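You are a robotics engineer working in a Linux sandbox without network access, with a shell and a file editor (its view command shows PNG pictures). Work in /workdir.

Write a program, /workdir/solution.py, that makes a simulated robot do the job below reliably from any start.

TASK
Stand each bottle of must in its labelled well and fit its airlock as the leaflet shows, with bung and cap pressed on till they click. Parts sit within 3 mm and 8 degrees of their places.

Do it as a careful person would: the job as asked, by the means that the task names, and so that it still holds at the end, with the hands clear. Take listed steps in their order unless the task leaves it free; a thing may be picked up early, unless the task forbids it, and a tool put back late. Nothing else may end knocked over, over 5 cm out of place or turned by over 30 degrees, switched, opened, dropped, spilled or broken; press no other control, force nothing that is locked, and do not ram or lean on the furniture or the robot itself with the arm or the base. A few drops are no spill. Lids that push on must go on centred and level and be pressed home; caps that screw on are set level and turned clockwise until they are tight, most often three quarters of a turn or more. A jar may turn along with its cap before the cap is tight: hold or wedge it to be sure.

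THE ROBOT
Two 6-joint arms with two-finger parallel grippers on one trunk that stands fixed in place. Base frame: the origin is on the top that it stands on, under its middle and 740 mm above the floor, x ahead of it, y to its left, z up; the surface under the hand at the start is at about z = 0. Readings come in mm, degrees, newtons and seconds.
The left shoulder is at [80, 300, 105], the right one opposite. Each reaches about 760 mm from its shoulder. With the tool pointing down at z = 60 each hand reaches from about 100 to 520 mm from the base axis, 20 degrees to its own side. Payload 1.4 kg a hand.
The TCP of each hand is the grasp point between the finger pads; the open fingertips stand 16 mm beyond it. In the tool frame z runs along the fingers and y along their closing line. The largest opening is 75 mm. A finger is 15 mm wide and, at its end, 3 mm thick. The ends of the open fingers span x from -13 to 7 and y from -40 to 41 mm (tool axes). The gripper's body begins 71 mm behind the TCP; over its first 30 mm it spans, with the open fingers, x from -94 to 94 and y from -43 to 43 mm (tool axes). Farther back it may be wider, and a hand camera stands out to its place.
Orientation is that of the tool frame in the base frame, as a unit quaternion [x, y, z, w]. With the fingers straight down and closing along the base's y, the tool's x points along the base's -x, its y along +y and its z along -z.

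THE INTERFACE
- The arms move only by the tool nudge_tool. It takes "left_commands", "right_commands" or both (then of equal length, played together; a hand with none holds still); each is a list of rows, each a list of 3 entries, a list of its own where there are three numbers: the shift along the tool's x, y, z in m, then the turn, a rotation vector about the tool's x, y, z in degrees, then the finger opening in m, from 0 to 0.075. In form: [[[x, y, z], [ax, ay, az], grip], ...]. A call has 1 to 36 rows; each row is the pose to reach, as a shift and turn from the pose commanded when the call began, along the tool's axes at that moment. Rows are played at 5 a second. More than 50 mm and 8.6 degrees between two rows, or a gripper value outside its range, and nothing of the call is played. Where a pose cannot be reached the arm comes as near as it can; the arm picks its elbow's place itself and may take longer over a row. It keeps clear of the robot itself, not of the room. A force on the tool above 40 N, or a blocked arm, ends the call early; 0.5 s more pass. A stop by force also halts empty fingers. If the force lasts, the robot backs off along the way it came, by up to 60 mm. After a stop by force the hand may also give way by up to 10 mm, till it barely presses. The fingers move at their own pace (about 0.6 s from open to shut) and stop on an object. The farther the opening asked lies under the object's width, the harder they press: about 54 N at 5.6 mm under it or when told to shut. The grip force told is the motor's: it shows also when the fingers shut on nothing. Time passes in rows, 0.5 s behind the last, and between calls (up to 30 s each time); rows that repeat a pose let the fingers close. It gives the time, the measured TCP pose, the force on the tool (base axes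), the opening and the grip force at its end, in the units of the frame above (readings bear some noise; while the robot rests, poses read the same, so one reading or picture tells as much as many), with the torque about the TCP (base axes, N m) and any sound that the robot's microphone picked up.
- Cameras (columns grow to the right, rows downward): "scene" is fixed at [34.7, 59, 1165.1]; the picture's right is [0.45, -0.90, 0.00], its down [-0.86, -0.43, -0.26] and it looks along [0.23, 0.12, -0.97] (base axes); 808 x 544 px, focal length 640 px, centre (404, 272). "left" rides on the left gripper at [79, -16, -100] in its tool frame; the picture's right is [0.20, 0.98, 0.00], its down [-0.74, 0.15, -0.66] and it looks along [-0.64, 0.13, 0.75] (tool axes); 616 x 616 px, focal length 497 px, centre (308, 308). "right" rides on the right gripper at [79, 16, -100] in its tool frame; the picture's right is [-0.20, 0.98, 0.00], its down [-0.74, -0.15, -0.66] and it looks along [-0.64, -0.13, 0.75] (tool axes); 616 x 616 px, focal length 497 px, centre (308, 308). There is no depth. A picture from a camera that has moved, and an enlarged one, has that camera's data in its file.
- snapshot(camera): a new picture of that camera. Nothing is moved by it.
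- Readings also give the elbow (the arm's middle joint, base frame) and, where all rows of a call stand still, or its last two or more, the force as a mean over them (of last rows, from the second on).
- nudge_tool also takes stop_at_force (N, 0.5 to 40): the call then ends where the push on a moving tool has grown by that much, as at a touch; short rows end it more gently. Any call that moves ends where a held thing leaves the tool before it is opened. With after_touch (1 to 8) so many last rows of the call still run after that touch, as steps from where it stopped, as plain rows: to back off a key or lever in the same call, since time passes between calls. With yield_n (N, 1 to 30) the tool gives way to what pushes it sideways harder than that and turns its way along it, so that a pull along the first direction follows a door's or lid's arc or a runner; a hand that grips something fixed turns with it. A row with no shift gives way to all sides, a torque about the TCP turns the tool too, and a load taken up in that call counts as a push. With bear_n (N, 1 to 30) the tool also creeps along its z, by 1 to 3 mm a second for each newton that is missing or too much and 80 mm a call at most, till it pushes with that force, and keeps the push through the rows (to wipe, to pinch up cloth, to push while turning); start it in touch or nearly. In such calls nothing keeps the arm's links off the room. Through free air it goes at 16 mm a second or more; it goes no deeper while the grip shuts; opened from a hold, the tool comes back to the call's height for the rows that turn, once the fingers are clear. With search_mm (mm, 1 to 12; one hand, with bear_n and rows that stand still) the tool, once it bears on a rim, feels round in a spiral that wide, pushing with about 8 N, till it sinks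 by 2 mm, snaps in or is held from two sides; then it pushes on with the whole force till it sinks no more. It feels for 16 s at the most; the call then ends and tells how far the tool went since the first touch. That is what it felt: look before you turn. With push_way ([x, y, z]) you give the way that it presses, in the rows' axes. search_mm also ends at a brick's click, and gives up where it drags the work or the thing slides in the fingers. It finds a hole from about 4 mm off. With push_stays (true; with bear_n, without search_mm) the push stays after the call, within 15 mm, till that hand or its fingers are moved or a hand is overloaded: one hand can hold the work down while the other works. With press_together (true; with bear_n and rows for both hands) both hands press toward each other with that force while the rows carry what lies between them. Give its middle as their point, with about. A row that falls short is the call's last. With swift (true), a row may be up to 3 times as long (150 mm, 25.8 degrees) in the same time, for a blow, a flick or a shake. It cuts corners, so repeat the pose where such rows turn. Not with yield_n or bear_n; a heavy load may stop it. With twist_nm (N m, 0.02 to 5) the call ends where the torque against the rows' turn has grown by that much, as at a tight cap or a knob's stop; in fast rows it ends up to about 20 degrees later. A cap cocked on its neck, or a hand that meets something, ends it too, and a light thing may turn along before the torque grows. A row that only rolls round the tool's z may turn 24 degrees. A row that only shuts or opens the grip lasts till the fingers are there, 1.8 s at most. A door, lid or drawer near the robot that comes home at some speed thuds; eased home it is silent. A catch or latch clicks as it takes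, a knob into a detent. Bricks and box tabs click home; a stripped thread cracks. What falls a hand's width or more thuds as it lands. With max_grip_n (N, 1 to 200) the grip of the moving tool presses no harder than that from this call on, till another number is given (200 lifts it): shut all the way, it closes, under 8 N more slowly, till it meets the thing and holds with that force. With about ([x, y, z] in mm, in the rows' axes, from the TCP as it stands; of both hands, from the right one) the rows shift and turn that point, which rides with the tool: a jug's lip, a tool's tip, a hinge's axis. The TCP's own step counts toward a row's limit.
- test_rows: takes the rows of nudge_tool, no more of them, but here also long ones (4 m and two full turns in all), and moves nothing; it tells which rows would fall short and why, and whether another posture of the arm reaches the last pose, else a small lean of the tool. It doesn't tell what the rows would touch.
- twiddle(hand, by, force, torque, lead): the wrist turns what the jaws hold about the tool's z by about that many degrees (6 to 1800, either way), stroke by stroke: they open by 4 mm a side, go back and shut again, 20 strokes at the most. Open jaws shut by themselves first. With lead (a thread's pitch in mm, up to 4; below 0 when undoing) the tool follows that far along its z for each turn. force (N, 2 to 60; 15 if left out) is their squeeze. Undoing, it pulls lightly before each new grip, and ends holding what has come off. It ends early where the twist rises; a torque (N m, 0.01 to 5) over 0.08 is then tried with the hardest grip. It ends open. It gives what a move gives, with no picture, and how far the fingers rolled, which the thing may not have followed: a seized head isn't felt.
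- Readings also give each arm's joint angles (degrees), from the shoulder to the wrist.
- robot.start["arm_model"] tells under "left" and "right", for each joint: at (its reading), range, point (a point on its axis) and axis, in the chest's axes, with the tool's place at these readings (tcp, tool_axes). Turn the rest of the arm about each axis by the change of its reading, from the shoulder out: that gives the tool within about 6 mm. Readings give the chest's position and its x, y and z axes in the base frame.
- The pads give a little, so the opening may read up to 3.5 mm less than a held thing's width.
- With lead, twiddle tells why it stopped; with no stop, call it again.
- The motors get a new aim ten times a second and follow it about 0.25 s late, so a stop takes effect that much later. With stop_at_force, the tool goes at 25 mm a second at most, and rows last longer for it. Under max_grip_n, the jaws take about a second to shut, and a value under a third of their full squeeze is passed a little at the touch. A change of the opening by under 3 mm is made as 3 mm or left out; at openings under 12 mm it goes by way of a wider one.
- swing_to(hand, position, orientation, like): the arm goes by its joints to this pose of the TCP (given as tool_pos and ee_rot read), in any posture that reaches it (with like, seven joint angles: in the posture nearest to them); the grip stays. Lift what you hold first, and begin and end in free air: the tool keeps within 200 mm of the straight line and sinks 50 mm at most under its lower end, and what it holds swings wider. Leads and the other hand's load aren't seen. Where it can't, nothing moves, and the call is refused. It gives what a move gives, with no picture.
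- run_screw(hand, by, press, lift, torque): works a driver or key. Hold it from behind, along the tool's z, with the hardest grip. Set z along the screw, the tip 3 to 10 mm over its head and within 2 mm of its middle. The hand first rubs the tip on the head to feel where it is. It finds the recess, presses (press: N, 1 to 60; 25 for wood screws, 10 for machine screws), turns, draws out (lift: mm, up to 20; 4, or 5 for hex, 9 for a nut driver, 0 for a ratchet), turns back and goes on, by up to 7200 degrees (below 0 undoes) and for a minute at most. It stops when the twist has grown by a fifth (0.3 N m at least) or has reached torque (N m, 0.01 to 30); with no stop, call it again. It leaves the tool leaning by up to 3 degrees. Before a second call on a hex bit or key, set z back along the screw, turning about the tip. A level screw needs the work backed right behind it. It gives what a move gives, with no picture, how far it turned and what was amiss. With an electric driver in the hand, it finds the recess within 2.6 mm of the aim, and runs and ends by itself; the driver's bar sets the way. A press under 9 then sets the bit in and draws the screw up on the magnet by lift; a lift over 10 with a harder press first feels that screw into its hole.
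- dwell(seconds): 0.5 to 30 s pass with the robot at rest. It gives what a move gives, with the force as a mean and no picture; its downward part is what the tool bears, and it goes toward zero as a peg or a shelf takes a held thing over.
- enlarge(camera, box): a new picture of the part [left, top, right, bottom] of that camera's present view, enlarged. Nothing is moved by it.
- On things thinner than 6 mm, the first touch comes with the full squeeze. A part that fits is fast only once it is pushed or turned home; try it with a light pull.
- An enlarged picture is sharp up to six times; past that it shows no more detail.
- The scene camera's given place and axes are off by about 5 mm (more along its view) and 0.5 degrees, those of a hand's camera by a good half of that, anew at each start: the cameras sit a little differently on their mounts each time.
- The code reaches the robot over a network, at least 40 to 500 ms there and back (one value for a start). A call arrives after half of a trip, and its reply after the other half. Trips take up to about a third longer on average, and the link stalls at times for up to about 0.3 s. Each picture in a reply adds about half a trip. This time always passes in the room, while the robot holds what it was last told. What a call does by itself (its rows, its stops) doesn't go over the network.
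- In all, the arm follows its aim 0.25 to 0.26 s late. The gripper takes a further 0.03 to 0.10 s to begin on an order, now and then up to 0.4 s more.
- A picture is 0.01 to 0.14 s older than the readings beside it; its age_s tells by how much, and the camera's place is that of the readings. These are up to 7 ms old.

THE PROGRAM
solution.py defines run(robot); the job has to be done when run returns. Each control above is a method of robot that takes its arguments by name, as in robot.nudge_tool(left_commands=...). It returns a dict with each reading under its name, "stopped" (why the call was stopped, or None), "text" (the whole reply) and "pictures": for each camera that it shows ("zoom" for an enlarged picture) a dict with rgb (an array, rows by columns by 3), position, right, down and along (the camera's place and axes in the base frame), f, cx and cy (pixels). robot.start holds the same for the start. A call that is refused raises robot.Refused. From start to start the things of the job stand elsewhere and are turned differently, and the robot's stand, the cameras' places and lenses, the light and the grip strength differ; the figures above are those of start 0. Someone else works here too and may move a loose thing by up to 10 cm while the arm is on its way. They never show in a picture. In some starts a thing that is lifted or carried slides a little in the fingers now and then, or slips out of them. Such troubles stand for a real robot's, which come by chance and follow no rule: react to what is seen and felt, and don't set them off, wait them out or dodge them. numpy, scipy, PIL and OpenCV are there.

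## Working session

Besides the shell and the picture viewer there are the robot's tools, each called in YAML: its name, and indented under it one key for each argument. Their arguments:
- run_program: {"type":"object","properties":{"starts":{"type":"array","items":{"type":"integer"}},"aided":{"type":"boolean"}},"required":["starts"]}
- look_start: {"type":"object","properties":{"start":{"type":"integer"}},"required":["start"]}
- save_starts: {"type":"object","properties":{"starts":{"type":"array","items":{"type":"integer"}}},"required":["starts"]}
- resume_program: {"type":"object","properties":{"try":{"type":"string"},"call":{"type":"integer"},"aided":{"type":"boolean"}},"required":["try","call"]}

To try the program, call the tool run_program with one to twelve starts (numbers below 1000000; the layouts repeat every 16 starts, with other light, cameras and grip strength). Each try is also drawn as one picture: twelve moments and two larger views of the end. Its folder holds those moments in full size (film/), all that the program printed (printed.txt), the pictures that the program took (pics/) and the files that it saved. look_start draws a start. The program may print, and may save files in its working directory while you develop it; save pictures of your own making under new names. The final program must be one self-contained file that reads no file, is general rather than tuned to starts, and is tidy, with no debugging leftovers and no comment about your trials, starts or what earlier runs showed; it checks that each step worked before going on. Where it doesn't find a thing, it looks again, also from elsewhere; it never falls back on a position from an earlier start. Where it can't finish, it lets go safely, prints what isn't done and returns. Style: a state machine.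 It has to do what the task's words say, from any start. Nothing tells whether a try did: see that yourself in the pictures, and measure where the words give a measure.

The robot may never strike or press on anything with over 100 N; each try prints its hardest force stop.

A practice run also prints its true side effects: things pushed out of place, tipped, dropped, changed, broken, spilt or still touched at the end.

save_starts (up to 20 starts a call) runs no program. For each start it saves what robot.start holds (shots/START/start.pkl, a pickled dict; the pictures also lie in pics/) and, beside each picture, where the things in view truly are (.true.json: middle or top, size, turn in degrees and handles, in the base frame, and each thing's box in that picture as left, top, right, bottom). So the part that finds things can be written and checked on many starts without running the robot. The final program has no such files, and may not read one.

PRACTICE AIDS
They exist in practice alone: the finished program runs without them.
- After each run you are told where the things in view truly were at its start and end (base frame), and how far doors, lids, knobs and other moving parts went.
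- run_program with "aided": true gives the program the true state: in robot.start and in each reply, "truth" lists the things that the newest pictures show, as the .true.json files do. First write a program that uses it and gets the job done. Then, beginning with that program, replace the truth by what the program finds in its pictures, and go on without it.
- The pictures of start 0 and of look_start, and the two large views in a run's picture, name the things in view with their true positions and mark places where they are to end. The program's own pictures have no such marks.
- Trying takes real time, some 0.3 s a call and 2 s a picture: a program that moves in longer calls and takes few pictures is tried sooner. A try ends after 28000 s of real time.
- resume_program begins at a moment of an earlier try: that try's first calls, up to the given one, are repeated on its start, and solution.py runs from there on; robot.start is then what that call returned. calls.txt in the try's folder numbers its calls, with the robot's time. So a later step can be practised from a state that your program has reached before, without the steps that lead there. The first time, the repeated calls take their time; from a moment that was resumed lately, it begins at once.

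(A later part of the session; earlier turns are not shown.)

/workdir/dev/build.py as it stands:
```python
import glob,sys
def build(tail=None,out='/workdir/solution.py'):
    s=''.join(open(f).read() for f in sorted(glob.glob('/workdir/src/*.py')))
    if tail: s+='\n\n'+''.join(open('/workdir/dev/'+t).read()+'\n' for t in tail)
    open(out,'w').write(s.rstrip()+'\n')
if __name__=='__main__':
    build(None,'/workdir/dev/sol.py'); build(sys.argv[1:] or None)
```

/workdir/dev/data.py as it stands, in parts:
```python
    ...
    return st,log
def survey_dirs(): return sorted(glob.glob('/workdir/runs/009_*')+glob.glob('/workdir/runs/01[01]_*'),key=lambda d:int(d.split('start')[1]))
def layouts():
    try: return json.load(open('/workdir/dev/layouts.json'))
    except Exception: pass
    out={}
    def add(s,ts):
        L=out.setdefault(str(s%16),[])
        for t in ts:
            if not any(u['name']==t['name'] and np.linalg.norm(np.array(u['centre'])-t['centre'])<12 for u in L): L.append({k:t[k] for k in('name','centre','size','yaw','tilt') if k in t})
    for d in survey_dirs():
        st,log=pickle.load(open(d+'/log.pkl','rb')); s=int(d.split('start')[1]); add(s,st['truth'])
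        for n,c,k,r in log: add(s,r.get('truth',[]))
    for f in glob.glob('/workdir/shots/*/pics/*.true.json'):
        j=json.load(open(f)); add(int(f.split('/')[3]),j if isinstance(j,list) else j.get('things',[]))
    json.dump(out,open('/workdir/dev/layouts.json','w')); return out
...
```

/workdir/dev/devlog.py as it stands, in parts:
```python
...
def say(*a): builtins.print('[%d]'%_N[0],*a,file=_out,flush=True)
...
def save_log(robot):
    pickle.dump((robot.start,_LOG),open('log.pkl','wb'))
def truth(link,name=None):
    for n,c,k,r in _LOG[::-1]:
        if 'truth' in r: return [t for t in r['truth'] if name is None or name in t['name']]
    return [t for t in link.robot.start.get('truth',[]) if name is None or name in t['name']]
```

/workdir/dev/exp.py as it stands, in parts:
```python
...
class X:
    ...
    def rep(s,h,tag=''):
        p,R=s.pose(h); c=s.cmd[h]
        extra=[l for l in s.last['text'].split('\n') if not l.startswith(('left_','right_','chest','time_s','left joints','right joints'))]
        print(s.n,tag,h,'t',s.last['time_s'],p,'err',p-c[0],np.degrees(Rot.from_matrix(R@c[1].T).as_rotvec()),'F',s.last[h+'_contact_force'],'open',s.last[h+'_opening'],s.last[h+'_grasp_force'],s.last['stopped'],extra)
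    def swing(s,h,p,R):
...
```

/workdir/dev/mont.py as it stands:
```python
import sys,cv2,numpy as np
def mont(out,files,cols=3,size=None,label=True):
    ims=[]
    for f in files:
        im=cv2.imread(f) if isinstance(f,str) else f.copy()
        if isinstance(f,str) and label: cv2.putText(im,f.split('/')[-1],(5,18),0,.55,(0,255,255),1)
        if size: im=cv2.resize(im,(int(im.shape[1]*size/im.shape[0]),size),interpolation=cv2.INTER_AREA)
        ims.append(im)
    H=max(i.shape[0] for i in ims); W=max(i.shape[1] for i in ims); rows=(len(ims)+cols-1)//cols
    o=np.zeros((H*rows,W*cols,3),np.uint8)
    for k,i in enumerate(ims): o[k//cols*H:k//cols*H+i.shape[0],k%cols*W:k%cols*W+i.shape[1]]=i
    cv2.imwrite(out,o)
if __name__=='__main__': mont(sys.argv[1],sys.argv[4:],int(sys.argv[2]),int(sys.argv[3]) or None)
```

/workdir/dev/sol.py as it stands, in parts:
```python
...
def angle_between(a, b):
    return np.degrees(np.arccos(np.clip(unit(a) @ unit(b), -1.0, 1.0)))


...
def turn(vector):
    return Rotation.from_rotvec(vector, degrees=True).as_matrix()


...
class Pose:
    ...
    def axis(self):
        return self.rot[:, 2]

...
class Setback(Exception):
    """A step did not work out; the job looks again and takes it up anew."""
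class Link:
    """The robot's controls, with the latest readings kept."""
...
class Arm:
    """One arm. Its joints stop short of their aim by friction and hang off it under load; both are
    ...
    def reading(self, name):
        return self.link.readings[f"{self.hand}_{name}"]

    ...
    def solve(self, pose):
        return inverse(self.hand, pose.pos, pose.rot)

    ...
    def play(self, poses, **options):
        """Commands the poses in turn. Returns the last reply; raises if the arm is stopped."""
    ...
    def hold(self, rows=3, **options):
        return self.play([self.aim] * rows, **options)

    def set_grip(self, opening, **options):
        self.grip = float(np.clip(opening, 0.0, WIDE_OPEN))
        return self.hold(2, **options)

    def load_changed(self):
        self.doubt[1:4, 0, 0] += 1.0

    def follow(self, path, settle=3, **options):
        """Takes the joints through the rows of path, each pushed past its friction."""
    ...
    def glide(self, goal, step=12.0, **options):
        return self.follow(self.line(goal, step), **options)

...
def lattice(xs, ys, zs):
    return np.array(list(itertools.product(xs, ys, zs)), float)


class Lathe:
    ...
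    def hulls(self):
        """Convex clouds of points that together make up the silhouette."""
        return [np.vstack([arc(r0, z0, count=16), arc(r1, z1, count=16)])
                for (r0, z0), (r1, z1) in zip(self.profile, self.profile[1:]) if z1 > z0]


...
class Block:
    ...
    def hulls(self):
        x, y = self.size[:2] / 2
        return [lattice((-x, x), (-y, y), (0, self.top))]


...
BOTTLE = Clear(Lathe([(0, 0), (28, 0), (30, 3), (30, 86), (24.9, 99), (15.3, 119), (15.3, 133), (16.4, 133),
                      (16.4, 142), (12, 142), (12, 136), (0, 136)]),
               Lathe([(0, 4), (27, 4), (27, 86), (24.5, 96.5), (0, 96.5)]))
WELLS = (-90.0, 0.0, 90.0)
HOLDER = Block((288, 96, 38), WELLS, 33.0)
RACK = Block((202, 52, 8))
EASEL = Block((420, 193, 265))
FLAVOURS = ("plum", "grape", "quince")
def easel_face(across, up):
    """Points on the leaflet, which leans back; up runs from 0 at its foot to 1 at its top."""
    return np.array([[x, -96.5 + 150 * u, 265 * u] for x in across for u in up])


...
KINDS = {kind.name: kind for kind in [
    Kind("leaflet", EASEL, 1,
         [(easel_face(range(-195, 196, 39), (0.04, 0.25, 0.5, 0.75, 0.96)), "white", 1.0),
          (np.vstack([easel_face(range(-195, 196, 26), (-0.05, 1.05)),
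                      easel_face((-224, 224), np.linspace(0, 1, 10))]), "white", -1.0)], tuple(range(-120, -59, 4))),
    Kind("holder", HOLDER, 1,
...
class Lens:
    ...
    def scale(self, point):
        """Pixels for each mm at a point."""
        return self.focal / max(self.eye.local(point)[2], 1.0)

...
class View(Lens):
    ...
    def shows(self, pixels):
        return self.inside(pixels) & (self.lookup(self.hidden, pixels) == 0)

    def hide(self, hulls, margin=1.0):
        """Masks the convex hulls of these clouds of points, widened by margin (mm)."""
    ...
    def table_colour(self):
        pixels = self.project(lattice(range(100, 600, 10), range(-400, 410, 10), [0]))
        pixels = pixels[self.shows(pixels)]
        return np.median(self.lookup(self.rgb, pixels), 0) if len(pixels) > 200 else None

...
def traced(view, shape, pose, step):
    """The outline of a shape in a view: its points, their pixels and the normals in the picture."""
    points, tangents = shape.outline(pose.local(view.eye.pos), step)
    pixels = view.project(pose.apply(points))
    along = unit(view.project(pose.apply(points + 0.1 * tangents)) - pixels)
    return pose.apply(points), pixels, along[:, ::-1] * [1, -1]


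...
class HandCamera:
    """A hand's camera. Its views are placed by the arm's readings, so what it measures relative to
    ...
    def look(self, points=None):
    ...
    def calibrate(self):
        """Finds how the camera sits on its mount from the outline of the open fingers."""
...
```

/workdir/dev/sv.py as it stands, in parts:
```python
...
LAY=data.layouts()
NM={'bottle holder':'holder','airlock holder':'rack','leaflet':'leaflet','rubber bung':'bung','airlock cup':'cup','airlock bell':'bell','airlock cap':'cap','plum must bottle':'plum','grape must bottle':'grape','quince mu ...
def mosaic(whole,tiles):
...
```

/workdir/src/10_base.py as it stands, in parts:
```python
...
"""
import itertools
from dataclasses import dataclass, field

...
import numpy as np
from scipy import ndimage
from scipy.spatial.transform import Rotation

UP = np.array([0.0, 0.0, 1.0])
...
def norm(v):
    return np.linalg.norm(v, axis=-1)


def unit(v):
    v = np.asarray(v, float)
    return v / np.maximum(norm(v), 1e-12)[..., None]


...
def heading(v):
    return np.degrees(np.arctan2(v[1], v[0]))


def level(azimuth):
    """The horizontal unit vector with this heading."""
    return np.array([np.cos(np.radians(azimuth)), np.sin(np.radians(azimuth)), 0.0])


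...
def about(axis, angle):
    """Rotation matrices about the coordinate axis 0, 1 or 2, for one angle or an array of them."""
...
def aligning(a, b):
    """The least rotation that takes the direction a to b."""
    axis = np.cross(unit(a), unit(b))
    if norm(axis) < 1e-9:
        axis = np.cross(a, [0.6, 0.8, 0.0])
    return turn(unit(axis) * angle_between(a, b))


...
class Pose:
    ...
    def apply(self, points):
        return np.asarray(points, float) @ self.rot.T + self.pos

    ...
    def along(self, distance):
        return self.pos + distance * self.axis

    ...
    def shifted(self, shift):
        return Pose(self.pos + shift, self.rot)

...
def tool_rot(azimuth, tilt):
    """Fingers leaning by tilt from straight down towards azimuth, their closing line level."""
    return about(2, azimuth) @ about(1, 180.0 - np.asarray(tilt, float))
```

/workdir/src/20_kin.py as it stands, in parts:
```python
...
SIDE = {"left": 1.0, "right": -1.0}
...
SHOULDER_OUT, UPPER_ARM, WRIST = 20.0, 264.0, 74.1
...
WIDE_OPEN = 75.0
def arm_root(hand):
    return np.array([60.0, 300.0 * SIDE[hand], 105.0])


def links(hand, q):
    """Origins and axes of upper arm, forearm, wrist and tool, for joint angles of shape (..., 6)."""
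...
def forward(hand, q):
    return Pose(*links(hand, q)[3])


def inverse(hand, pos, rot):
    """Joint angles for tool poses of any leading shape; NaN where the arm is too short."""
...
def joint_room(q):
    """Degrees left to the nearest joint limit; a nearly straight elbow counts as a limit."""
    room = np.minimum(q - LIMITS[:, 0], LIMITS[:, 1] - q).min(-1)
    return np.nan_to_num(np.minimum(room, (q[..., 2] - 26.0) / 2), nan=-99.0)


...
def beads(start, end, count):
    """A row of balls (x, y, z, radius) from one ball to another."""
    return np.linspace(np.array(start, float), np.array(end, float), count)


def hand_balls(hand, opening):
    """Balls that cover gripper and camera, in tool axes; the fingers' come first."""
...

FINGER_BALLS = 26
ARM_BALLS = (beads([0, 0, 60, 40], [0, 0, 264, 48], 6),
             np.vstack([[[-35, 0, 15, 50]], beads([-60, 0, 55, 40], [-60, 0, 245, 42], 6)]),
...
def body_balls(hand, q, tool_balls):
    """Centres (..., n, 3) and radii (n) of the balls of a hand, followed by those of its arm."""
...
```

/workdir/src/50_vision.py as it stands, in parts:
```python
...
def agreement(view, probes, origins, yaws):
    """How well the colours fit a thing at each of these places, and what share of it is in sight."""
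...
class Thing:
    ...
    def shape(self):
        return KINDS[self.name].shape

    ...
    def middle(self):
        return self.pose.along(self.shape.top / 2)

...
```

```bash
cd /workdir; python3 - <<'E'
s=open('src/10_base.py').read()
s=s.replace("import itertools\n","import copy\nimport itertools\n").replace("from scipy import ndimage\n","from scipy.sparse.csgraph import dijkstra\n")
open('src/10_base.py','w').write(s)
s=open('src/50_vision.py').read()
s+='''def shifted_onto(view, kind, pose, spread):
    """The pose moved across the line of sight to where the colours fit best, and their score."""
    place = pose @ kind.rest.inverse()
    local = copy.copy(view)
    local.eye = place.inverse() @ view.eye
    sight = kind.rest.along(kind.shape.top / 2) - local.eye.pos
    steps = np.linspace(-spread, spread, 2 * int(min(spread, 20)) + 1)
    origins = lattice(steps, steps, np.array([-0.5, 0.0, 0.5]) * spread) @ aligning(UP, sight).T
    yaw = 0.0 if kind.yaws else heading(sight)
    score, seen = agreement(local, kind.probes, origins, np.full(len(origins), yaw))
    best = (score * np.clip(4 * seen, 0, 1) - 0.08 * (norm(origins) / spread) ** 2).argmax()
    return pose.shifted(place.rot @ origins[best]), score[best]


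'''
open('src/50_vision.py','w').write(s)
E
cat > src/70_plan.py <<'E'
# ---------------------------------------------------------------------------------------------
# Finding room for the arms
# ---------------------------------------------------------------------------------------------

REST = np.array([0.0, -30.0, 85.0, -10.0, 90.0, 0.0])
MAST = beads([0, 0, 20, 55], [-60, 0, 700, 40], 14)
TRANSIT_GAP = 28.0


def base_balls(hand):
    return beads([*arm_root(hand)[:2], 25, 42], [*arm_root(hand), 48], 3)


def balls_of(shape, pose):
    """A row of balls that covers a turned shape."""
    if shape is BOTTLE:
        balls = np.vstack([beads([0, 0, 22, 36], [0, 0, 80, 34], 3), [[0, 0, 128, 20]]])
    else:
        end = min(shape.top / 2, 0.8 * shape.radius)
        balls = beads([0, 0, end, 1.1 * shape.radius], [0, 0, shape.top - end, 1.1 * shape.radius], 3)
    return np.hstack([pose.apply(balls[:, :3]), balls[:, 3:]])


class Room:
    """The obstacles for one arm: things, the table, the walls, the mast and the other arm."""

    def __init__(self, hand, things, other_joints, sides):
        self.hand, self.sides = hand, sides
        other = "left" if hand == "right" else "right"
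        centres, radii = body_balls(other, other_joints, hand_balls(other, WIDE_OPEN)[::3])
        self.balls = np.vstack([MAST, base_balls(other), np.column_stack([centres, radii + 4])])
        self.blocks = [thing for thing in things if isinstance(thing.shape, Block)]
        posts = [[0.0, 0.0, 50.0, 40.0]]
        for thing in things:
            if thing.shape is RACK:
                posts += [[*thing.pose.apply([x, 0, 0])[:2], 13, 30] for x in (-70, 0, 70)]
            elif thing in self.blocks:
                continue
            elif thing.lying:
                posts += [[x, y, r, z + r] for x, y, z, r in balls_of(thing.shape, thing.pose)]
            elif thing.shape is BOTTLE:
                posts += [[*thing.middle[:2], r, thing.pose.pos[2] + top] for r, top in ((30, 102), (17, 142))]
            else:
                posts.append([*thing.middle[:2], thing.shape.radius, thing.pose.pos[2] + thing.shape.top])
        self.posts = np.array(posts, float)

    def distances(self, centres):
        """From each point to the nearest obstacle other than the table."""
        x, y, z = (centres[..., k, None].astype(np.float32) for k in range(3))
        px, py, radius, top = self.posts.T.astype(np.float32)
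        out, up = np.hypot(x - px, y - py) - radius, z - top
        nearest = np.where(np.minimum(out, up) > 0, np.hypot(out, up), np.maximum(out, up)).min(-1)
        bx, by, bz, radius = self.balls.T.astype(np.float32)
        nearest = np.minimum(nearest, (np.sqrt((x - bx) ** 2 + (y - by) ** 2 + (z - bz) ** 2) - radius).min(-1))
        for thing in self.blocks:
            local = thing.pose.local(centres)
            over = abs(local) - thing.shape.size * [0.5, 0.5, 1.0]
            distance = norm(np.maximum(over, 0)) + np.minimum(over.max(-1), 0)
            if thing.shape is EASEL:
                foot, top = easel_face([0], (0, 1))
                distance = np.maximum(distance, (local - foot) @ np.cross([1, 0, 0], unit(top - foot)))
            nearest = np.minimum(nearest, distance)
        return np.minimum(nearest, np.minimum(self.sides[1] - centres[..., 1], centres[..., 1] - self.sides[0]))

    def gap(self, q, tool_balls, low=False):
        """The least gap round an arm for joint angles (..., 6); low lets fingers and load near the table."""
        centres, radii = body_balls(self.hand, q, tool_balls)
        floor = centres[..., 2] - radii + 4
        if low:
            floor[..., :FINGER_BALLS] += 22 * (tool_balls[:FINGER_BALLS, 2] > -25)
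            floor[..., HAND_BALLS:len(tool_balls)] = np.inf
        gaps = np.minimum(self.distances(centres) - radii, floor).min(-1)
        count, upper = len(tool_balls), slice(len(tool_balls), len(tool_balls) + 5)
        base = base_balls(self.hand)
        own = np.concatenate([np.broadcast_to(base[:, :3], centres.shape[:-2] + (3, 3)), centres[..., upper, :]], -2)
        apart = norm(centres[..., :count, None, :] - own[..., None, :, :]) - radii[:count, None]
        return np.minimum(gaps, (apart - np.concatenate([base[:, 3], radii[upper]])).min((-1, -2)))


def wrist_offset(hand, q):
    """How far ahead of the arm's first axis its wrist lies; the arm is hard to steer near zero."""
    pivot, wrist = links(hand, q)[2]
    ahead = about(2, -SIDE[hand] * q[..., 0])[..., 0]
    return ((pivot + WRIST * wrist[..., 2] - arm_root(hand)) * ahead).sum(-1)


def usable(hand, q, room=3.0):
    return (joint_room(q) > room) & (np.nan_to_num(wrist_offset(hand, q)) > 65)


def between(start, goal, step=3.0):
    return np.linspace(start, goal, int(abs(goal - start).max() / step) + 2)


def route(room, start, goal, tool_balls, upright=None):
    """Joint corners from start to goal through free air (a lazily checked road map), or None.
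    upright: a direction in tool axes that has to keep pointing up."""
    hand, random = room.hand, np.random.default_rng(0)
    ends = [forward(hand, q) for q in (start, goal)]
    end_gaps = [room.gap(q, tool_balls) for q in (start, goal)]

    def free(q):
        pos, rot = links(hand, q)[3]
        wanted = np.min([np.minimum(gap - 3 + 0.2 * norm(pos - end.pos), TRANSIT_GAP)
                         for end, gap in zip(ends, end_gaps)], 0)
        fine = (room.gap(q, tool_balls) > wanted) & (wrist_offset(hand, q) > 55)
        return fine if upright is None else fine & ((rot @ upright)[:, 2] > np.cos(np.radians(14)))

    count = 500
    bearing, far = random.uniform(-110, 110, count), random.uniform(170, 520, count)
    spots = arm_root(hand) + (level(bearing) * far).T + UP * random.uniform(60, 330, (count, 1))
    if upright is None:
        turns = tool_rot(bearing + random.normal(0, 15, count), random.uniform(25, 90, count))
    else:
        turns = tool_rot(bearing + random.normal(0, 20, count), np.degrees(np.arctan2(-upright[0], -upright[2])))
    nodes = [inverse(hand, spots, turns)]
    for end in ends:
        inward = unit((arm_root(hand) - end.pos) * [1, 1, 0])
        moves = lattice((-40, 0, 40, 90), [0], (30, 60, 100, 150, 200))
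        nodes.insert(0, inverse(hand, end.pos + moves[:, :1] * inward + moves * UP, np.tile(end.rot, (len(moves), 1, 1))))
    nodes = np.vstack(nodes)
    nodes = nodes[usable(hand, nodes)]
    nodes = np.vstack([start, goal, nodes[free(nodes)][:160]])
    lengths = norm((nodes[:, None] - nodes) * [1.5, 1.2, 1, 0.6, 0.5, 0.3]) + 8
    checked = set()
    for _ in range(600):
        total, previous = dijkstra(lengths, indices=1, return_predecessors=True)
        if np.isinf(total[0]):
            return None
        path = [0]
        while path[-1] != 1:
            path.append(previous[path[-1]])
        for a, b in zip(path, path[1:]):
            if (a, b) not in checked and not free(between(nodes[a], nodes[b])).all():
                lengths[a, b] = lengths[b, a] = 0.0
                break
            checked.add((a, b))
        else:
            return nodes[path]
    return None


def timed(corners, speed):
    """Rows along the corners that ease in and out at each; speed is in degrees a row."""
    rows = []
    for start, goal in zip(corners, corners[1:]):
        count = int(1.3 * (abs(goal - start) * [1.2, 1.2, 1.2, 0.8, 0.7, 0.7]).max() / speed) + 2
        share = np.arange(1, count + 1) / count
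        rows += list(start + (share - 0.6 * np.sin(2 * np.pi * share) / (2 * np.pi))[:, None] * (goal - start))
    return np.array(rows)


E
python3 - <<'E'
s=open('/workdir/src/20_kin.py').read()
s=s.replace("FINGER_BALLS = 26\n","FINGER_BALLS, HAND_BALLS = 26, 47\n")
open('/workdir/src/20_kin.py','w').write(s)
s=open('/workdir/src/10_base.py').read()
s=s.replace("np.sin(np.radians(azimuth)), 0.0])","np.sin(np.radians(azimuth)), 0.0 * azimuth])")
open('/workdir/src/10_base.py','w').write(s)
E
cat > src/75_grasp.py <<'E'
# ---------------------------------------------------------------------------------------------
# Choosing how to take and set down a thing
# ---------------------------------------------------------------------------------------------

@dataclass(frozen=True)
class Hold:
    """How a part is held: the point on the pads (tool x, z), the height on the part's axis that lies
    there, the part's width, and the angles between fingers and axis that serve."""
    pad: tuple
    height: float
    width: float
    tilts: tuple

    def pose(self, tilt):
        """The part in tool axes."""
        rot = tool_rot(0.0, tilt).T
        return Pose(np.array([self.pad[0], 0.0, self.pad[1]]) - self.height * rot[:, 2], rot)

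    @property
    def opening(self):
        return min(self.width + 26.0, WIDE_OPEN)


HOLDS = {
    **{flavour: Hold((-3.0, 3.0), 137.0, 32.8, (22, 26, 30, 34, 38, 42, 48, 55)) for flavour in FLAVOURS},
    "bung": Hold((0.0, 12.0), 25.5, 32.0, (25, 30, 35, 40, 44)),
    "cup": Hold((-2.0, 6.0), 43.0, 34.4, (25, 30, 35, 40, 46, 52, 58)),
    "bell": Hold((0.0, 12.0), 29.0, 19.0, (25, 30, 35, 40, 45)),
    "cap": Hold((-1.0, 9.0), 16.5, 41.2, (25, 30, 35, 40)),
}
LYING_TILTS = (66, 72, 78, 84, 90, 96)
SPINS = np.arange(-180.0, 180.0, 7.5)
STAND_OFF = 85.0


@dataclass
class Stance:
    """A way for a hand to meet a part: the tool's pose when it holds the part there."""
    hand: str
    tilt: float
    tool: Pose
    cost: float


def stance(room, name, part, tilt, moves, opening, load=None):
    """The best stance at a part's pose, or None. moves: the tool's ways from there that must be free,
    each as (up, back on the level, back along the fingers)."""
    hand, grip = room.hand, HOLDS[name].pose(tilt).inverse()
    spun = part.rot @ about(2, SPINS)
    pos, rot = part.pos + spun @ grip.pos, spun @ grip.rot
    moves = np.array(moves, float)
    shifts = (moves[:, :1, None] * UP + moves[:, 1:2, None] * unit(rot[..., 0] * [1, 1, 0] * -np.sign(rot[:, 2:, 2]))
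              - moves[:, 2:, None] * rot[..., 2])
    q = inverse(hand, pos + shifts, np.broadcast_to(rot, shifts.shape + (3,)))
    fine = usable(hand, q, 5.0).all(0) & (abs(rot[:, 2, 1]) < 0.15) & (rot[:, 2, 2] < 0.3)
    if not fine.any():
        return None
    q, pos, rot = q[:, fine], pos[fine], rot[fine]
    balls = hand_balls(hand, opening)
    gap = room.gap(q, balls if load is None else np.vstack([balls, load]), low=True).min(0)
    cost = ((np.maximum(22 - gap, 0) / 5) ** 2 + (np.maximum(16 - joint_room(q).min(0), 0) / 6) ** 2
            + ((q[0, :, 4] - 90) / 30) ** 2 + (q[0, :, 5] / 60) ** 2 + (np.maximum(35 - q[0, :, 2] / 2, 0) / 10) ** 2)
    best = np.where(gap > 2, cost, np.inf).argmin()
    return Stance(hand, tilt, Pose(pos[best], rot[best]), cost[best]) if gap[best] > 2 else None


E
cat > dev/t6.py <<'E'
from sv import *
def things_of(L):
    out=[]
    for u in L:
        n=NM[u['name']]; c=np.array(u['centre']); sh=KINDS[n].shape
        if abs(u['tilt'])>45: R=about(2,u['yaw']-90)@about(1,90); out.append(Thing(n,Pose(c-32*R[:,2],R)))
        else: out.append(Thing(n,Pose(c*[1,1,0]+[0,0,8*(c[2]==40)],about(2,u['yaw']))))
    return out
SEAT={'bung':134,'cup':141.5,'bell':175,'cap':188}
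if __name__=='__main__':
  for s in range(16):
    T=things_of(LAY[str(s)]); H=[t for t in T if t.name=='holder'][0]; ys=[t.pose.pos[1] for t in T if t.name!='leaflet']; sides=(min(-430,min(ys)-130),max(430,max(ys)+130))
    B=[Thing(f,Pose(H.pose.apply([x,0,8]))) for f,x in zip(FLAVOURS,WELLS)]
    out=[]; t0=time.time()
    for t in T:
        if t.name not in HOLDS: continue
        res=[]
        for k in ([FLAVOURS.index(t.name)] if t.name in FLAVOURS else range(3)):
            best=None; anyp=None
            for h in SIDE:
                rest=[u for u in T if u is not t and (u.name not in FLAVOURS or t.name in FLAVOURS)]
                r1=Room(h,rest+B*(t.name not in FLAVOURS),REST,sides); r2=Room(h,[u for u in rest if u is not H or t.name not in FLAVOURS]+[b for b in B if b is not B[k]],REST,sides)
                for tilt in (LYING_TILTS if t.lying else HOLDS[t.name].tilts):
                    a=stance(r1,t.name,t.pose,tilt,[(0,0,0),(0,0,40),(0,0,STAND_OFF),(50,0,0)],HOLDS[t.name].opening)
                    if not a: continue
                    anyp=min(anyp or 999,a.cost)
                    tgt=B[k].pose if t.name in FLAVOURS else Pose(B[k].pose.pos*[1,1,0]+[0,0,SEAT[t.name]])
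                    b=stance(r2,t.name,tgt,tilt,[(0,0,0),(50,0,0),(50,35,0),(0,0,50)],HOLDS[t.name].opening)
                    if b and (best is None or a.cost+b.cost<best[0]): best=(a.cost+b.cost,h[0],tilt)
            res.append('%s%d:%d'%(best[1],best[2],best[0]) if best else '-%d'%anyp if anyp is not None else 'XX')
        if any(r[0] in '-X' or int(r.split(':')[1])>9 for r in res): out.append(t.name+'L'*int(t.lying)+str(t.middle[:2].astype(int).tolist()).replace(' ','')+' '.join(res))
    print(s,H.pose.pos[:2],'%.1fs'%(time.time()-t0),' | '.join(out))
E
python3 dev/build.py; python3 dev/t6.py
```

```text
0 [294. 241.] 2.2s cupL[540,-229]XX XX XX | bell[524,-177]r45:11 -10 -10 | cap[599,-41]-0 -0 -0 | cap[263,-421]-0 -0 -0
1 [299.  87.] 2.7s bell[535,-265]-0 r40:0 r35:0 | cap[358,-460]-0 r40:0 r35:0 | cap[290,-308]-0 r40:0 r35:0
2 [282. 137.] 2.5s cap[394,-383]-0 r40:2 r35:0 | cap[216,-345]-0 r40:22 r30:2
3 [ 210. -116.] 2.3s bung[163,-264]XX XX XX
4 [297. -27.] 2.4s 
5 [256. -52.] 2.2s cup[150,-275]l52:13 l52:13 l52:13
6 [349. 186.] 2.1s cup[604,7]l58:17 r52:1 r52:0 | bell[495,-268]-0 -0 r45:0 | cap[173,-281]XX XX XX
7 [374. 202.] 2.4s 
8 [168.   0.] 2.3s cupL[503,-267]XX XX XX | bung[66,77]l25:16 l25:15 l25:18
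9 [301.  77.] 2.5s bell[371,-469]r35:0 r40:0 -0 | cap[187,-298]l40:14 l40:14 l40:14 | cap[256,-302]r35:0 r40:1 -0
10 [307. 204.] 2.6s cup[535,-264]-0 r52:0 r46:0 | cap[413,142]l40:14 l40:14 l25:11
11 [315.   1.] 2.8s 
12 [294. -24.] 2.8s 
13 [295.  54.] 2.9s cap[344,-141]l30:14 r40:1 r40:1 | cap[227,-483]-0 r35:0 r35:0
14 [ 310. -200.] 2.1s cap[404,-95]r25:16 -13 -13 | bung[580,106]l40:0 -0 -0
15 [216. 226.] 2.2s cupL[443,157]-6 -6 -6 | bell[400,291]-0 -0 l40:2 | grape[427,806]-1 | cup[413,53]-0 r52:0 r40:0 | bell[143,21]-0 -0 l45:0 | cup[228,-146]-0 r52:2 l40:0 | bell[308,-21]-0 -0 r45:0 | bung[279,781]-0 l35:1 l35:0 | cap[214,-7]-0 -0 l40:1 | bung[217,745]-0 l35:1 l35:0 | cap[629,56]XX XX XX | bung[129,483]-0 l35:2 l30:0 | cap[348,186]-1 -1 r40:1
```

```bash
cd /workdir; cat > src/80_hand.py <<'E'
# ---------------------------------------------------------------------------------------------
# A hand that steers by its camera
# ---------------------------------------------------------------------------------------------

def surroundings(shape, pose, margin):
    """Points that frame a shape with some room round it."""
    cloud = pose.apply(np.vstack(shape.hulls()))
    return np.vstack([cloud + margin * way for way in np.vstack([np.eye(3), -np.eye(3)])])


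def carried_to(tool, held, goal):
    """The tool pose nearest in turn to tool that puts a held thing (in tool axes) on goal's axis and foot."""
    rot = aligning((tool @ held).axis, goal.axis) @ tool.rot
    return Pose(goal.pos - rot @ held.pos, rot)


def backed(tool, distance):
    return tool.shifted(-distance * tool.axis)


class Hand:
    def __init__(self, link, side):
        self.side = side
        self.arm = Arm(link, side)
        self.camera = HandCamera(self.arm)
        self.load = None

    def balls(self):
        balls = hand_balls(self.side, self.arm.opening)
        return balls if self.load is None else np.vstack([balls, balls_of(self.load.shape, self.load.pose)])

    def travel(self, room, goal):
        """Goes through free air to joint angles."""
        full = self.load is not None and self.load.shape is BOTTLE
        corners = route(room, self.arm.joints, goal, self.balls(), self.load.pose.axis if full else None)
        if corners is None:
            raise Setback(f"no free way for the {self.side} arm")
        self.arm.follow(timed(corners, 4.0 if full else 6.0))

    def track(self, view, kind, pose, spread, shape=None, doubt=None):
        """Finds a thing within about spread of where it is expected."""
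        pose, score = shifted_onto(view, kind, pose, spread)
        doubt = doubt or [6, 6, 6, 3, 3, 3]
        reaches = (4.0, 3.0) * (spread > 8) + (2.0, 1.4, 1.0, 0.7, 0.5, 0.4)
        result = fit(view, shape or kind.shape, pose, doubt, reaches)
        result.score = score
        return result

    def sight(self, kind, pose, spread):
        return self.track(self.camera.look(surroundings(kind.shape, pose, spread + 2)), kind, pose, spread)


E
cat > dev/x_common.py <<'E'
# ---- experiment helpers ----
NM={'bottle holder':'holder','airlock holder':'rack','leaflet':'leaflet','rubber bung':'bung','airlock cup':'cup','airlock bell':'bell','airlock cap':'cap','plum must bottle':'plum','grape must bottle':'grape','quince must bottle':'quince'}
import json,os
def true_things(L):
    out=[]
    for u in L:
        n=NM[u['name']]; c=np.array(u['centre'])
        out.append(Thing(n,Pose(c-[0,0,u['size'][2]/2],about(2,u['yaw']))))
    return out
_fit=fit; _K=[0]; DRAW=[False]; _last=[None,None]
def fit(view,shape,pose,*a,**k):
    r=_fit(view,shape,pose,*a,**k)
    if DRAW[0] and hasattr(view,'tool'):
        if _last[0] is not view.rgb:
            im=np.clip(view.rgb[...,::-1]*1.25,0,255).astype(np.uint8); _last[:]=view.rgb,im; _K[0]=0
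        im=_last[1]
        cs,_=cv2.findContours(view.hidden,cv2.RETR_LIST,cv2.CHAIN_APPROX_NONE); cv2.drawContours(im,cs,-1,(255,0,255),1)
        px=traced(view,shape,r.pose,max(6/view.scale(r.pose.pos),.3))[1]
        for p in px[view.shows(px)]: cv2.circle(im,tuple(np.round(p*8).astype(int).tolist()),9,(0,255,0),-1,cv2.LINE_AA,3)
        _K[0]+=1; o=im[::-1,::-1].copy(); cv2.putText(o,'%d s%.2f'%(_N[0],r.support),(5,20),0,.7,(0,255,255),2); os.makedirs('fit',exist_ok=True); cv2.imwrite('fit/%04d.jpg'%_N[0],o)
    return r
def show(tag,r): say(tag,'pos',r.pose.pos,'lean',np.degrees(r.pose.axis[:2]),'sup %.2f sight %.2f score %.2f'%(r.support,r.sight,getattr(r,'score',0)))
def tr(link,name,near=None):
    ts=truth(link,name)
    if near is not None and ts: ts=[min(ts,key=lambda t:norm((np.array(t['centre'])-near)[:2]))]
    return [(t['centre'],t['tilt']) for t in ts]
class X:
    def __init__(s,robot,layout):
        s.robot=robot; s.L=Link(robot); s.H={h:Hand(s.L,h) for h in SIDE}
        s.T=true_things(json.load(open('/workdir/dev/layouts.json'))[str(layout)])
    def begin(s):
        for h,H in s.H.items():
            v=H.camera.look(); v.hide([c for t in s.T for c in t.hulls()],10); H.camera.tint=v.table_colour(); say('tint',H.camera.tint)
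            a=H.arm; P=a.pose; ax=links(h,a.joints)[2][1][:,1]
            a.play([P.shifted([0,0,20]),Pose(P.pos+[0,0,150],turn(-45*ax)@P.rot)]); a.hold(3)
            say('calib',H.camera.calibrate(),H.camera.mount.pos-H.camera.told.pos)
            a.follow(timed([a.joints,REST],6))
        DRAW[0]=True
    def room(s,h,skip=()): return Room(h,[t for t in s.T if t not in skip],s.H['left' if h=='right' else 'right'].arm.joints,(-700,600))
    def get(s,name,near=None): return min([t for t in s.T if t.name==name],key=lambda t:0 if near is None else norm(t.pose.pos[:2]-near))
    def pick(s,h,t,tilt,force=200):
        H=s.H[h]; a=H.arm; hold=HOLDS[t.name]; kind=KINDS[t.name]; g=hold.pose(tilt)
        st=stance(s.room(h,[t]),t.name,t.pose,tilt,[(0,0,0),(0,0,40),(0,0,STAND_OFF),(50,0,0)],hold.opening)
        a.grip=hold.opening; H.travel(s.room(h),a.solve(backed(st.tool,STAND_OFF)))
        r=H.sight(kind,t.pose,25); show('standoff',r)
        for d in (30,0,0,0):
            goal=carried_to(st.tool,g,r.pose); a.glide(backed(goal,d)); r=H.sight(kind,r.pose,5); show('d%d'%d,r)
            e=a.pose.local(r.pose.along(hold.height))-g.along(hold.height); say('  err in tool',e,'ang',angle_between((a.pose@g).axis,r.pose.axis))
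            if d==0 and norm(e)<2: break
        a.set_grip(0,max_grip_n=force); a.hold(4); say('shut',a.opening,a.reading('grasp_force'))
        r=H.sight(kind,r.pose,4); show('shut',r); held=a.pose.inverse()@r.pose; say('  held',held.along(hold.height),np.degrees(held.axis),'nominal',g.along(hold.height),np.degrees(g.axis))
        a.load_changed(); a.glide(a.pose.shifted([0,0,50]))
        r=H.sight(kind,a.pose@held,4); show('lifted',r); held=a.pose.inverse()@r.pose; say('  held',held.along(hold.height),np.degrees(held.axis),a.opening,tr(s.L,t.name,t.pose.pos))
        s.T.remove(t); H.load=Thing(t.name,held); H.tilt=tilt
    def save(s,tag):
        st={h:(vars(H.arm).copy(),vars(H.camera).copy(),H.load,getattr(H,'tilt',0)) for h,H in s.H.items()}
        for v in st.values(): v[0].pop('link'); v[1].pop('arm')
        enc=lambda o:('P',o.pos,o.rot) if isinstance(o,Pose) else ('T',o.name,enc(o.pose)) if isinstance(o,Thing) else {k:enc(v) for k,v in o.items()} if isinstance(o,dict) else [enc(v) for v in o] if isinstance(o,(list,tuple)) else o
        pickle.dump(enc([st,s.T]),open(tag+'.pkl','wb')); say('SAVED',tag)
    def load(s,path):
        dec=lambda o:Pose(*o[1:]) if isinstance(o,tuple) and o[0]=='P' else Thing(o[1],dec(o[2])) if isinstance(o,tuple) else {k:dec(v) for k,v in o.items()} if isinstance(o,dict) else [dec(v) for v in o] if isinstance(o,list) else o
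        st,s.T=dec(pickle.load(open('/workdir/runs/'+path+'.pkl','rb')))
        for h,H in s.H.items(): vars(H.arm).update(st[h][0]); vars(H.camera).update(st[h][1]); H.load,H.tilt=st[h][2:]
        DRAW[0]=True
E
cat > dev/x1.py <<'E'
def run(robot):
  x=X(robot,12); 
  try:
    x.begin(); h='left'; H=x.H[h]; a=H.arm; hol=x.get('holder')
    b=x.get('plum'); x.pick(h,b,30); x.save('held')
    well=Pose(hol.pose.apply([-90,0,8]))
    st=stance(x.room(h,[hol]),'plum',well,30,[(0,0,0),(55,0,0),(55,90,0),(0,0,50)],59); say(st.tool.pos,a.solve(st.tool))
    back=unit(st.tool.rot[:,0]*[1,1,0]); P=hol.pose
    for k,d in enumerate((90,45,0)):
        goal=st.tool.shifted(55*UP+d*back)
        H.travel(x.room(h),a.solve(goal)) if k==0 else a.glide(goal)
        v=H.camera.look(); r=H.track(v,KINDS['plum'],v.tool@H.load.pose,5); show('bottle',r); say('  in tool',(v.tool.inverse()@r.pose).pos)
        v.hide(Thing('plum',r.pose).hulls(),1)
        if k==0: P,sc=shifted_onto(v,KINDS['holder'],P,25)
        f=fit(v,HOLDER,P,[10,10,10,4,4,4],(6,4,3,2,1.4,1,.7,.5)); show('holder',f); P=f.pose
        say('  bottle in holder',P.local(r.pose.pos),'truth',tr(x.L,'plum'))
    x.save('over')
  finally: save_log(robot)
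E
python3 dev/build.py devlog.py x_common.py x1.py; python3 -c "
import ast;ast.parse(open('solution.py').read())"
```

```text
(no output)
```

run_program:
  starts: [12]
  aided: true

```text
start 12: the program crashed; ended at 17 s after 10 calls; force stops 0; side effects: none; picture: runs/012_start12/film.png
truly, at the start (base frame, mm): bottle holder middle [294.0, -24.0, 19.0], turned -86.0 degrees; plum must bottle middle [503.0, -3.0, 71.0], turned -56.0 degrees; airlock cup middle [152.0, -146.0, 32.0], turned -50.0 degrees; airlock bell middle [208.0, -76.0, 17.0], turned 70.0 degrees; grape must bottle middle [356.0, 378.0, 71.0], turned -38.0 degrees; airlock cup middle [401.0, -127.0, 32.0], turned 142.0 degrees; airlock bell middle [86.0, -133.0, 17.0], turned 155.0 degrees; quince must bottle middle [504.0, 122.0, 71.0], turned -76.0 degrees; airlock cup middle [367.0, -494.0, 32.0], turned 54.0 degrees; airlock bell middle [504.0, -91.0, 17.0], turned -157.0 degrees; rubber bung middle [399.0, 192.0, 14.0], turned -83.0 degrees; rubber bung middle [473.0, 375.0, 14.0], turned 66.0 degrees; airlock cap middle [371.0, -253.0, 12.0], turned -117.0 degrees; rubber bung middle [267.0, 270.0, 14.0], turned 118.0 degrees; airlock cap middle [300.0, -253.0, 12.0], turned 105.0 degrees; airlock holder middle [440.0, -320.0, 15.0], turned -90.0 degrees
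truly, at the end (base frame, mm): bottle holder middle [294.0, -24.0, 19.0], turned -86.0 degrees; plum must bottle middle [503.0, -3.0, 71.0], turned -56.0 degrees; airlock cup middle [152.0, -146.0, 32.0], turned -50.0 degrees; airlock bell middle [208.0, -76.0, 17.0], turned 70.0 degrees; grape must bottle middle [356.0, 378.0, 71.0], turned -38.0 degrees; airlock cup middle [401.0, -127.0, 32.0], turned 142.0 degrees; airlock bell middle [86.0, -133.0, 17.0], turned 155.0 degrees; quince must bottle middle [504.0, 122.0, 71.0], turned -76.0 degrees; airlock bell middle [504.0, -91.0, 17.0], turned -157.0 degrees; rubber bung middle [399.0, 192.0, 14.0], turned -83.0 degrees; airlock cap middle [275.0, -342.0, 12.0], turned -100.0 degrees; rubber bung middle [473.0, 375.0, 14.0], turned 66.0 degrees; airlock cap middle [371.0, -253.0, 12.0], turned -117.0 degrees; rubber bung middle [267.0, 270.0, 14.0], turned 118.0 degrees; airlock cap middle [300.0, -253.0, 12.0], turned 105.0 degrees
Traceback (most recent call last):
  File "solution.py", line 1271, in run
    b=x.get('plum'); x.pick(h,b,30); x.save('held')
                     ~~~~~~^^^^^^^^
  File "solution.py", line 1245, in pick
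    a.grip=hold.opening; H.travel(s.room(h),a.solve(backed(st.tool,STAND_OFF)))
                                                           ^^^^^^^
AttributeError: 'NoneType' object has no attribute 'tool'
```

```bash
cd /workdir; d=$(ls -d runs/* | tail -1); echo $d; cat $d/dev.txt; python3 dev/mont.py v/a.png 4 480 $d/fit/*.jpg
```

```text
runs/012_start12
[1] tint [143.76 113.1   88.25]
[4] calib True [-0.18 -0.56  1.85]
[6] tint [139.82 113.16  89.98]
[9] calib True [-0.89  0.46 -1.08][ WARN:0@0.011] global loadsave.cpp:275 findDecoder imread_('runs/012_start12/fit/*.jpg'): can't open/read file: check file path/integrity
Traceback (most recent call last):
  File "/workdir/dev/mont.py", line 13, in <module>
    if __name__=='__main__': mont(sys.argv[1],sys.argv[4:],int(sys.argv[2]),int(sys.argv[3]) or None)
                             ~~~~^^^^^^^^^^^^^^^^^^^^^^^^^^^^^^^^^^^^^^^^^^^^^^^^^^^^^^^^^^^^^^^^^^^^
  File "/workdir/dev/mont.py", line 7, in mont
    if size: im=cv2.resize(im,(int(im.shape[1]*size/im.shape[0]),size),interpolation=cv2.INTER_AREA)
                                   ^^^^^^^^
AttributeError: 'NoneType' object has no attribute 'shape'
```

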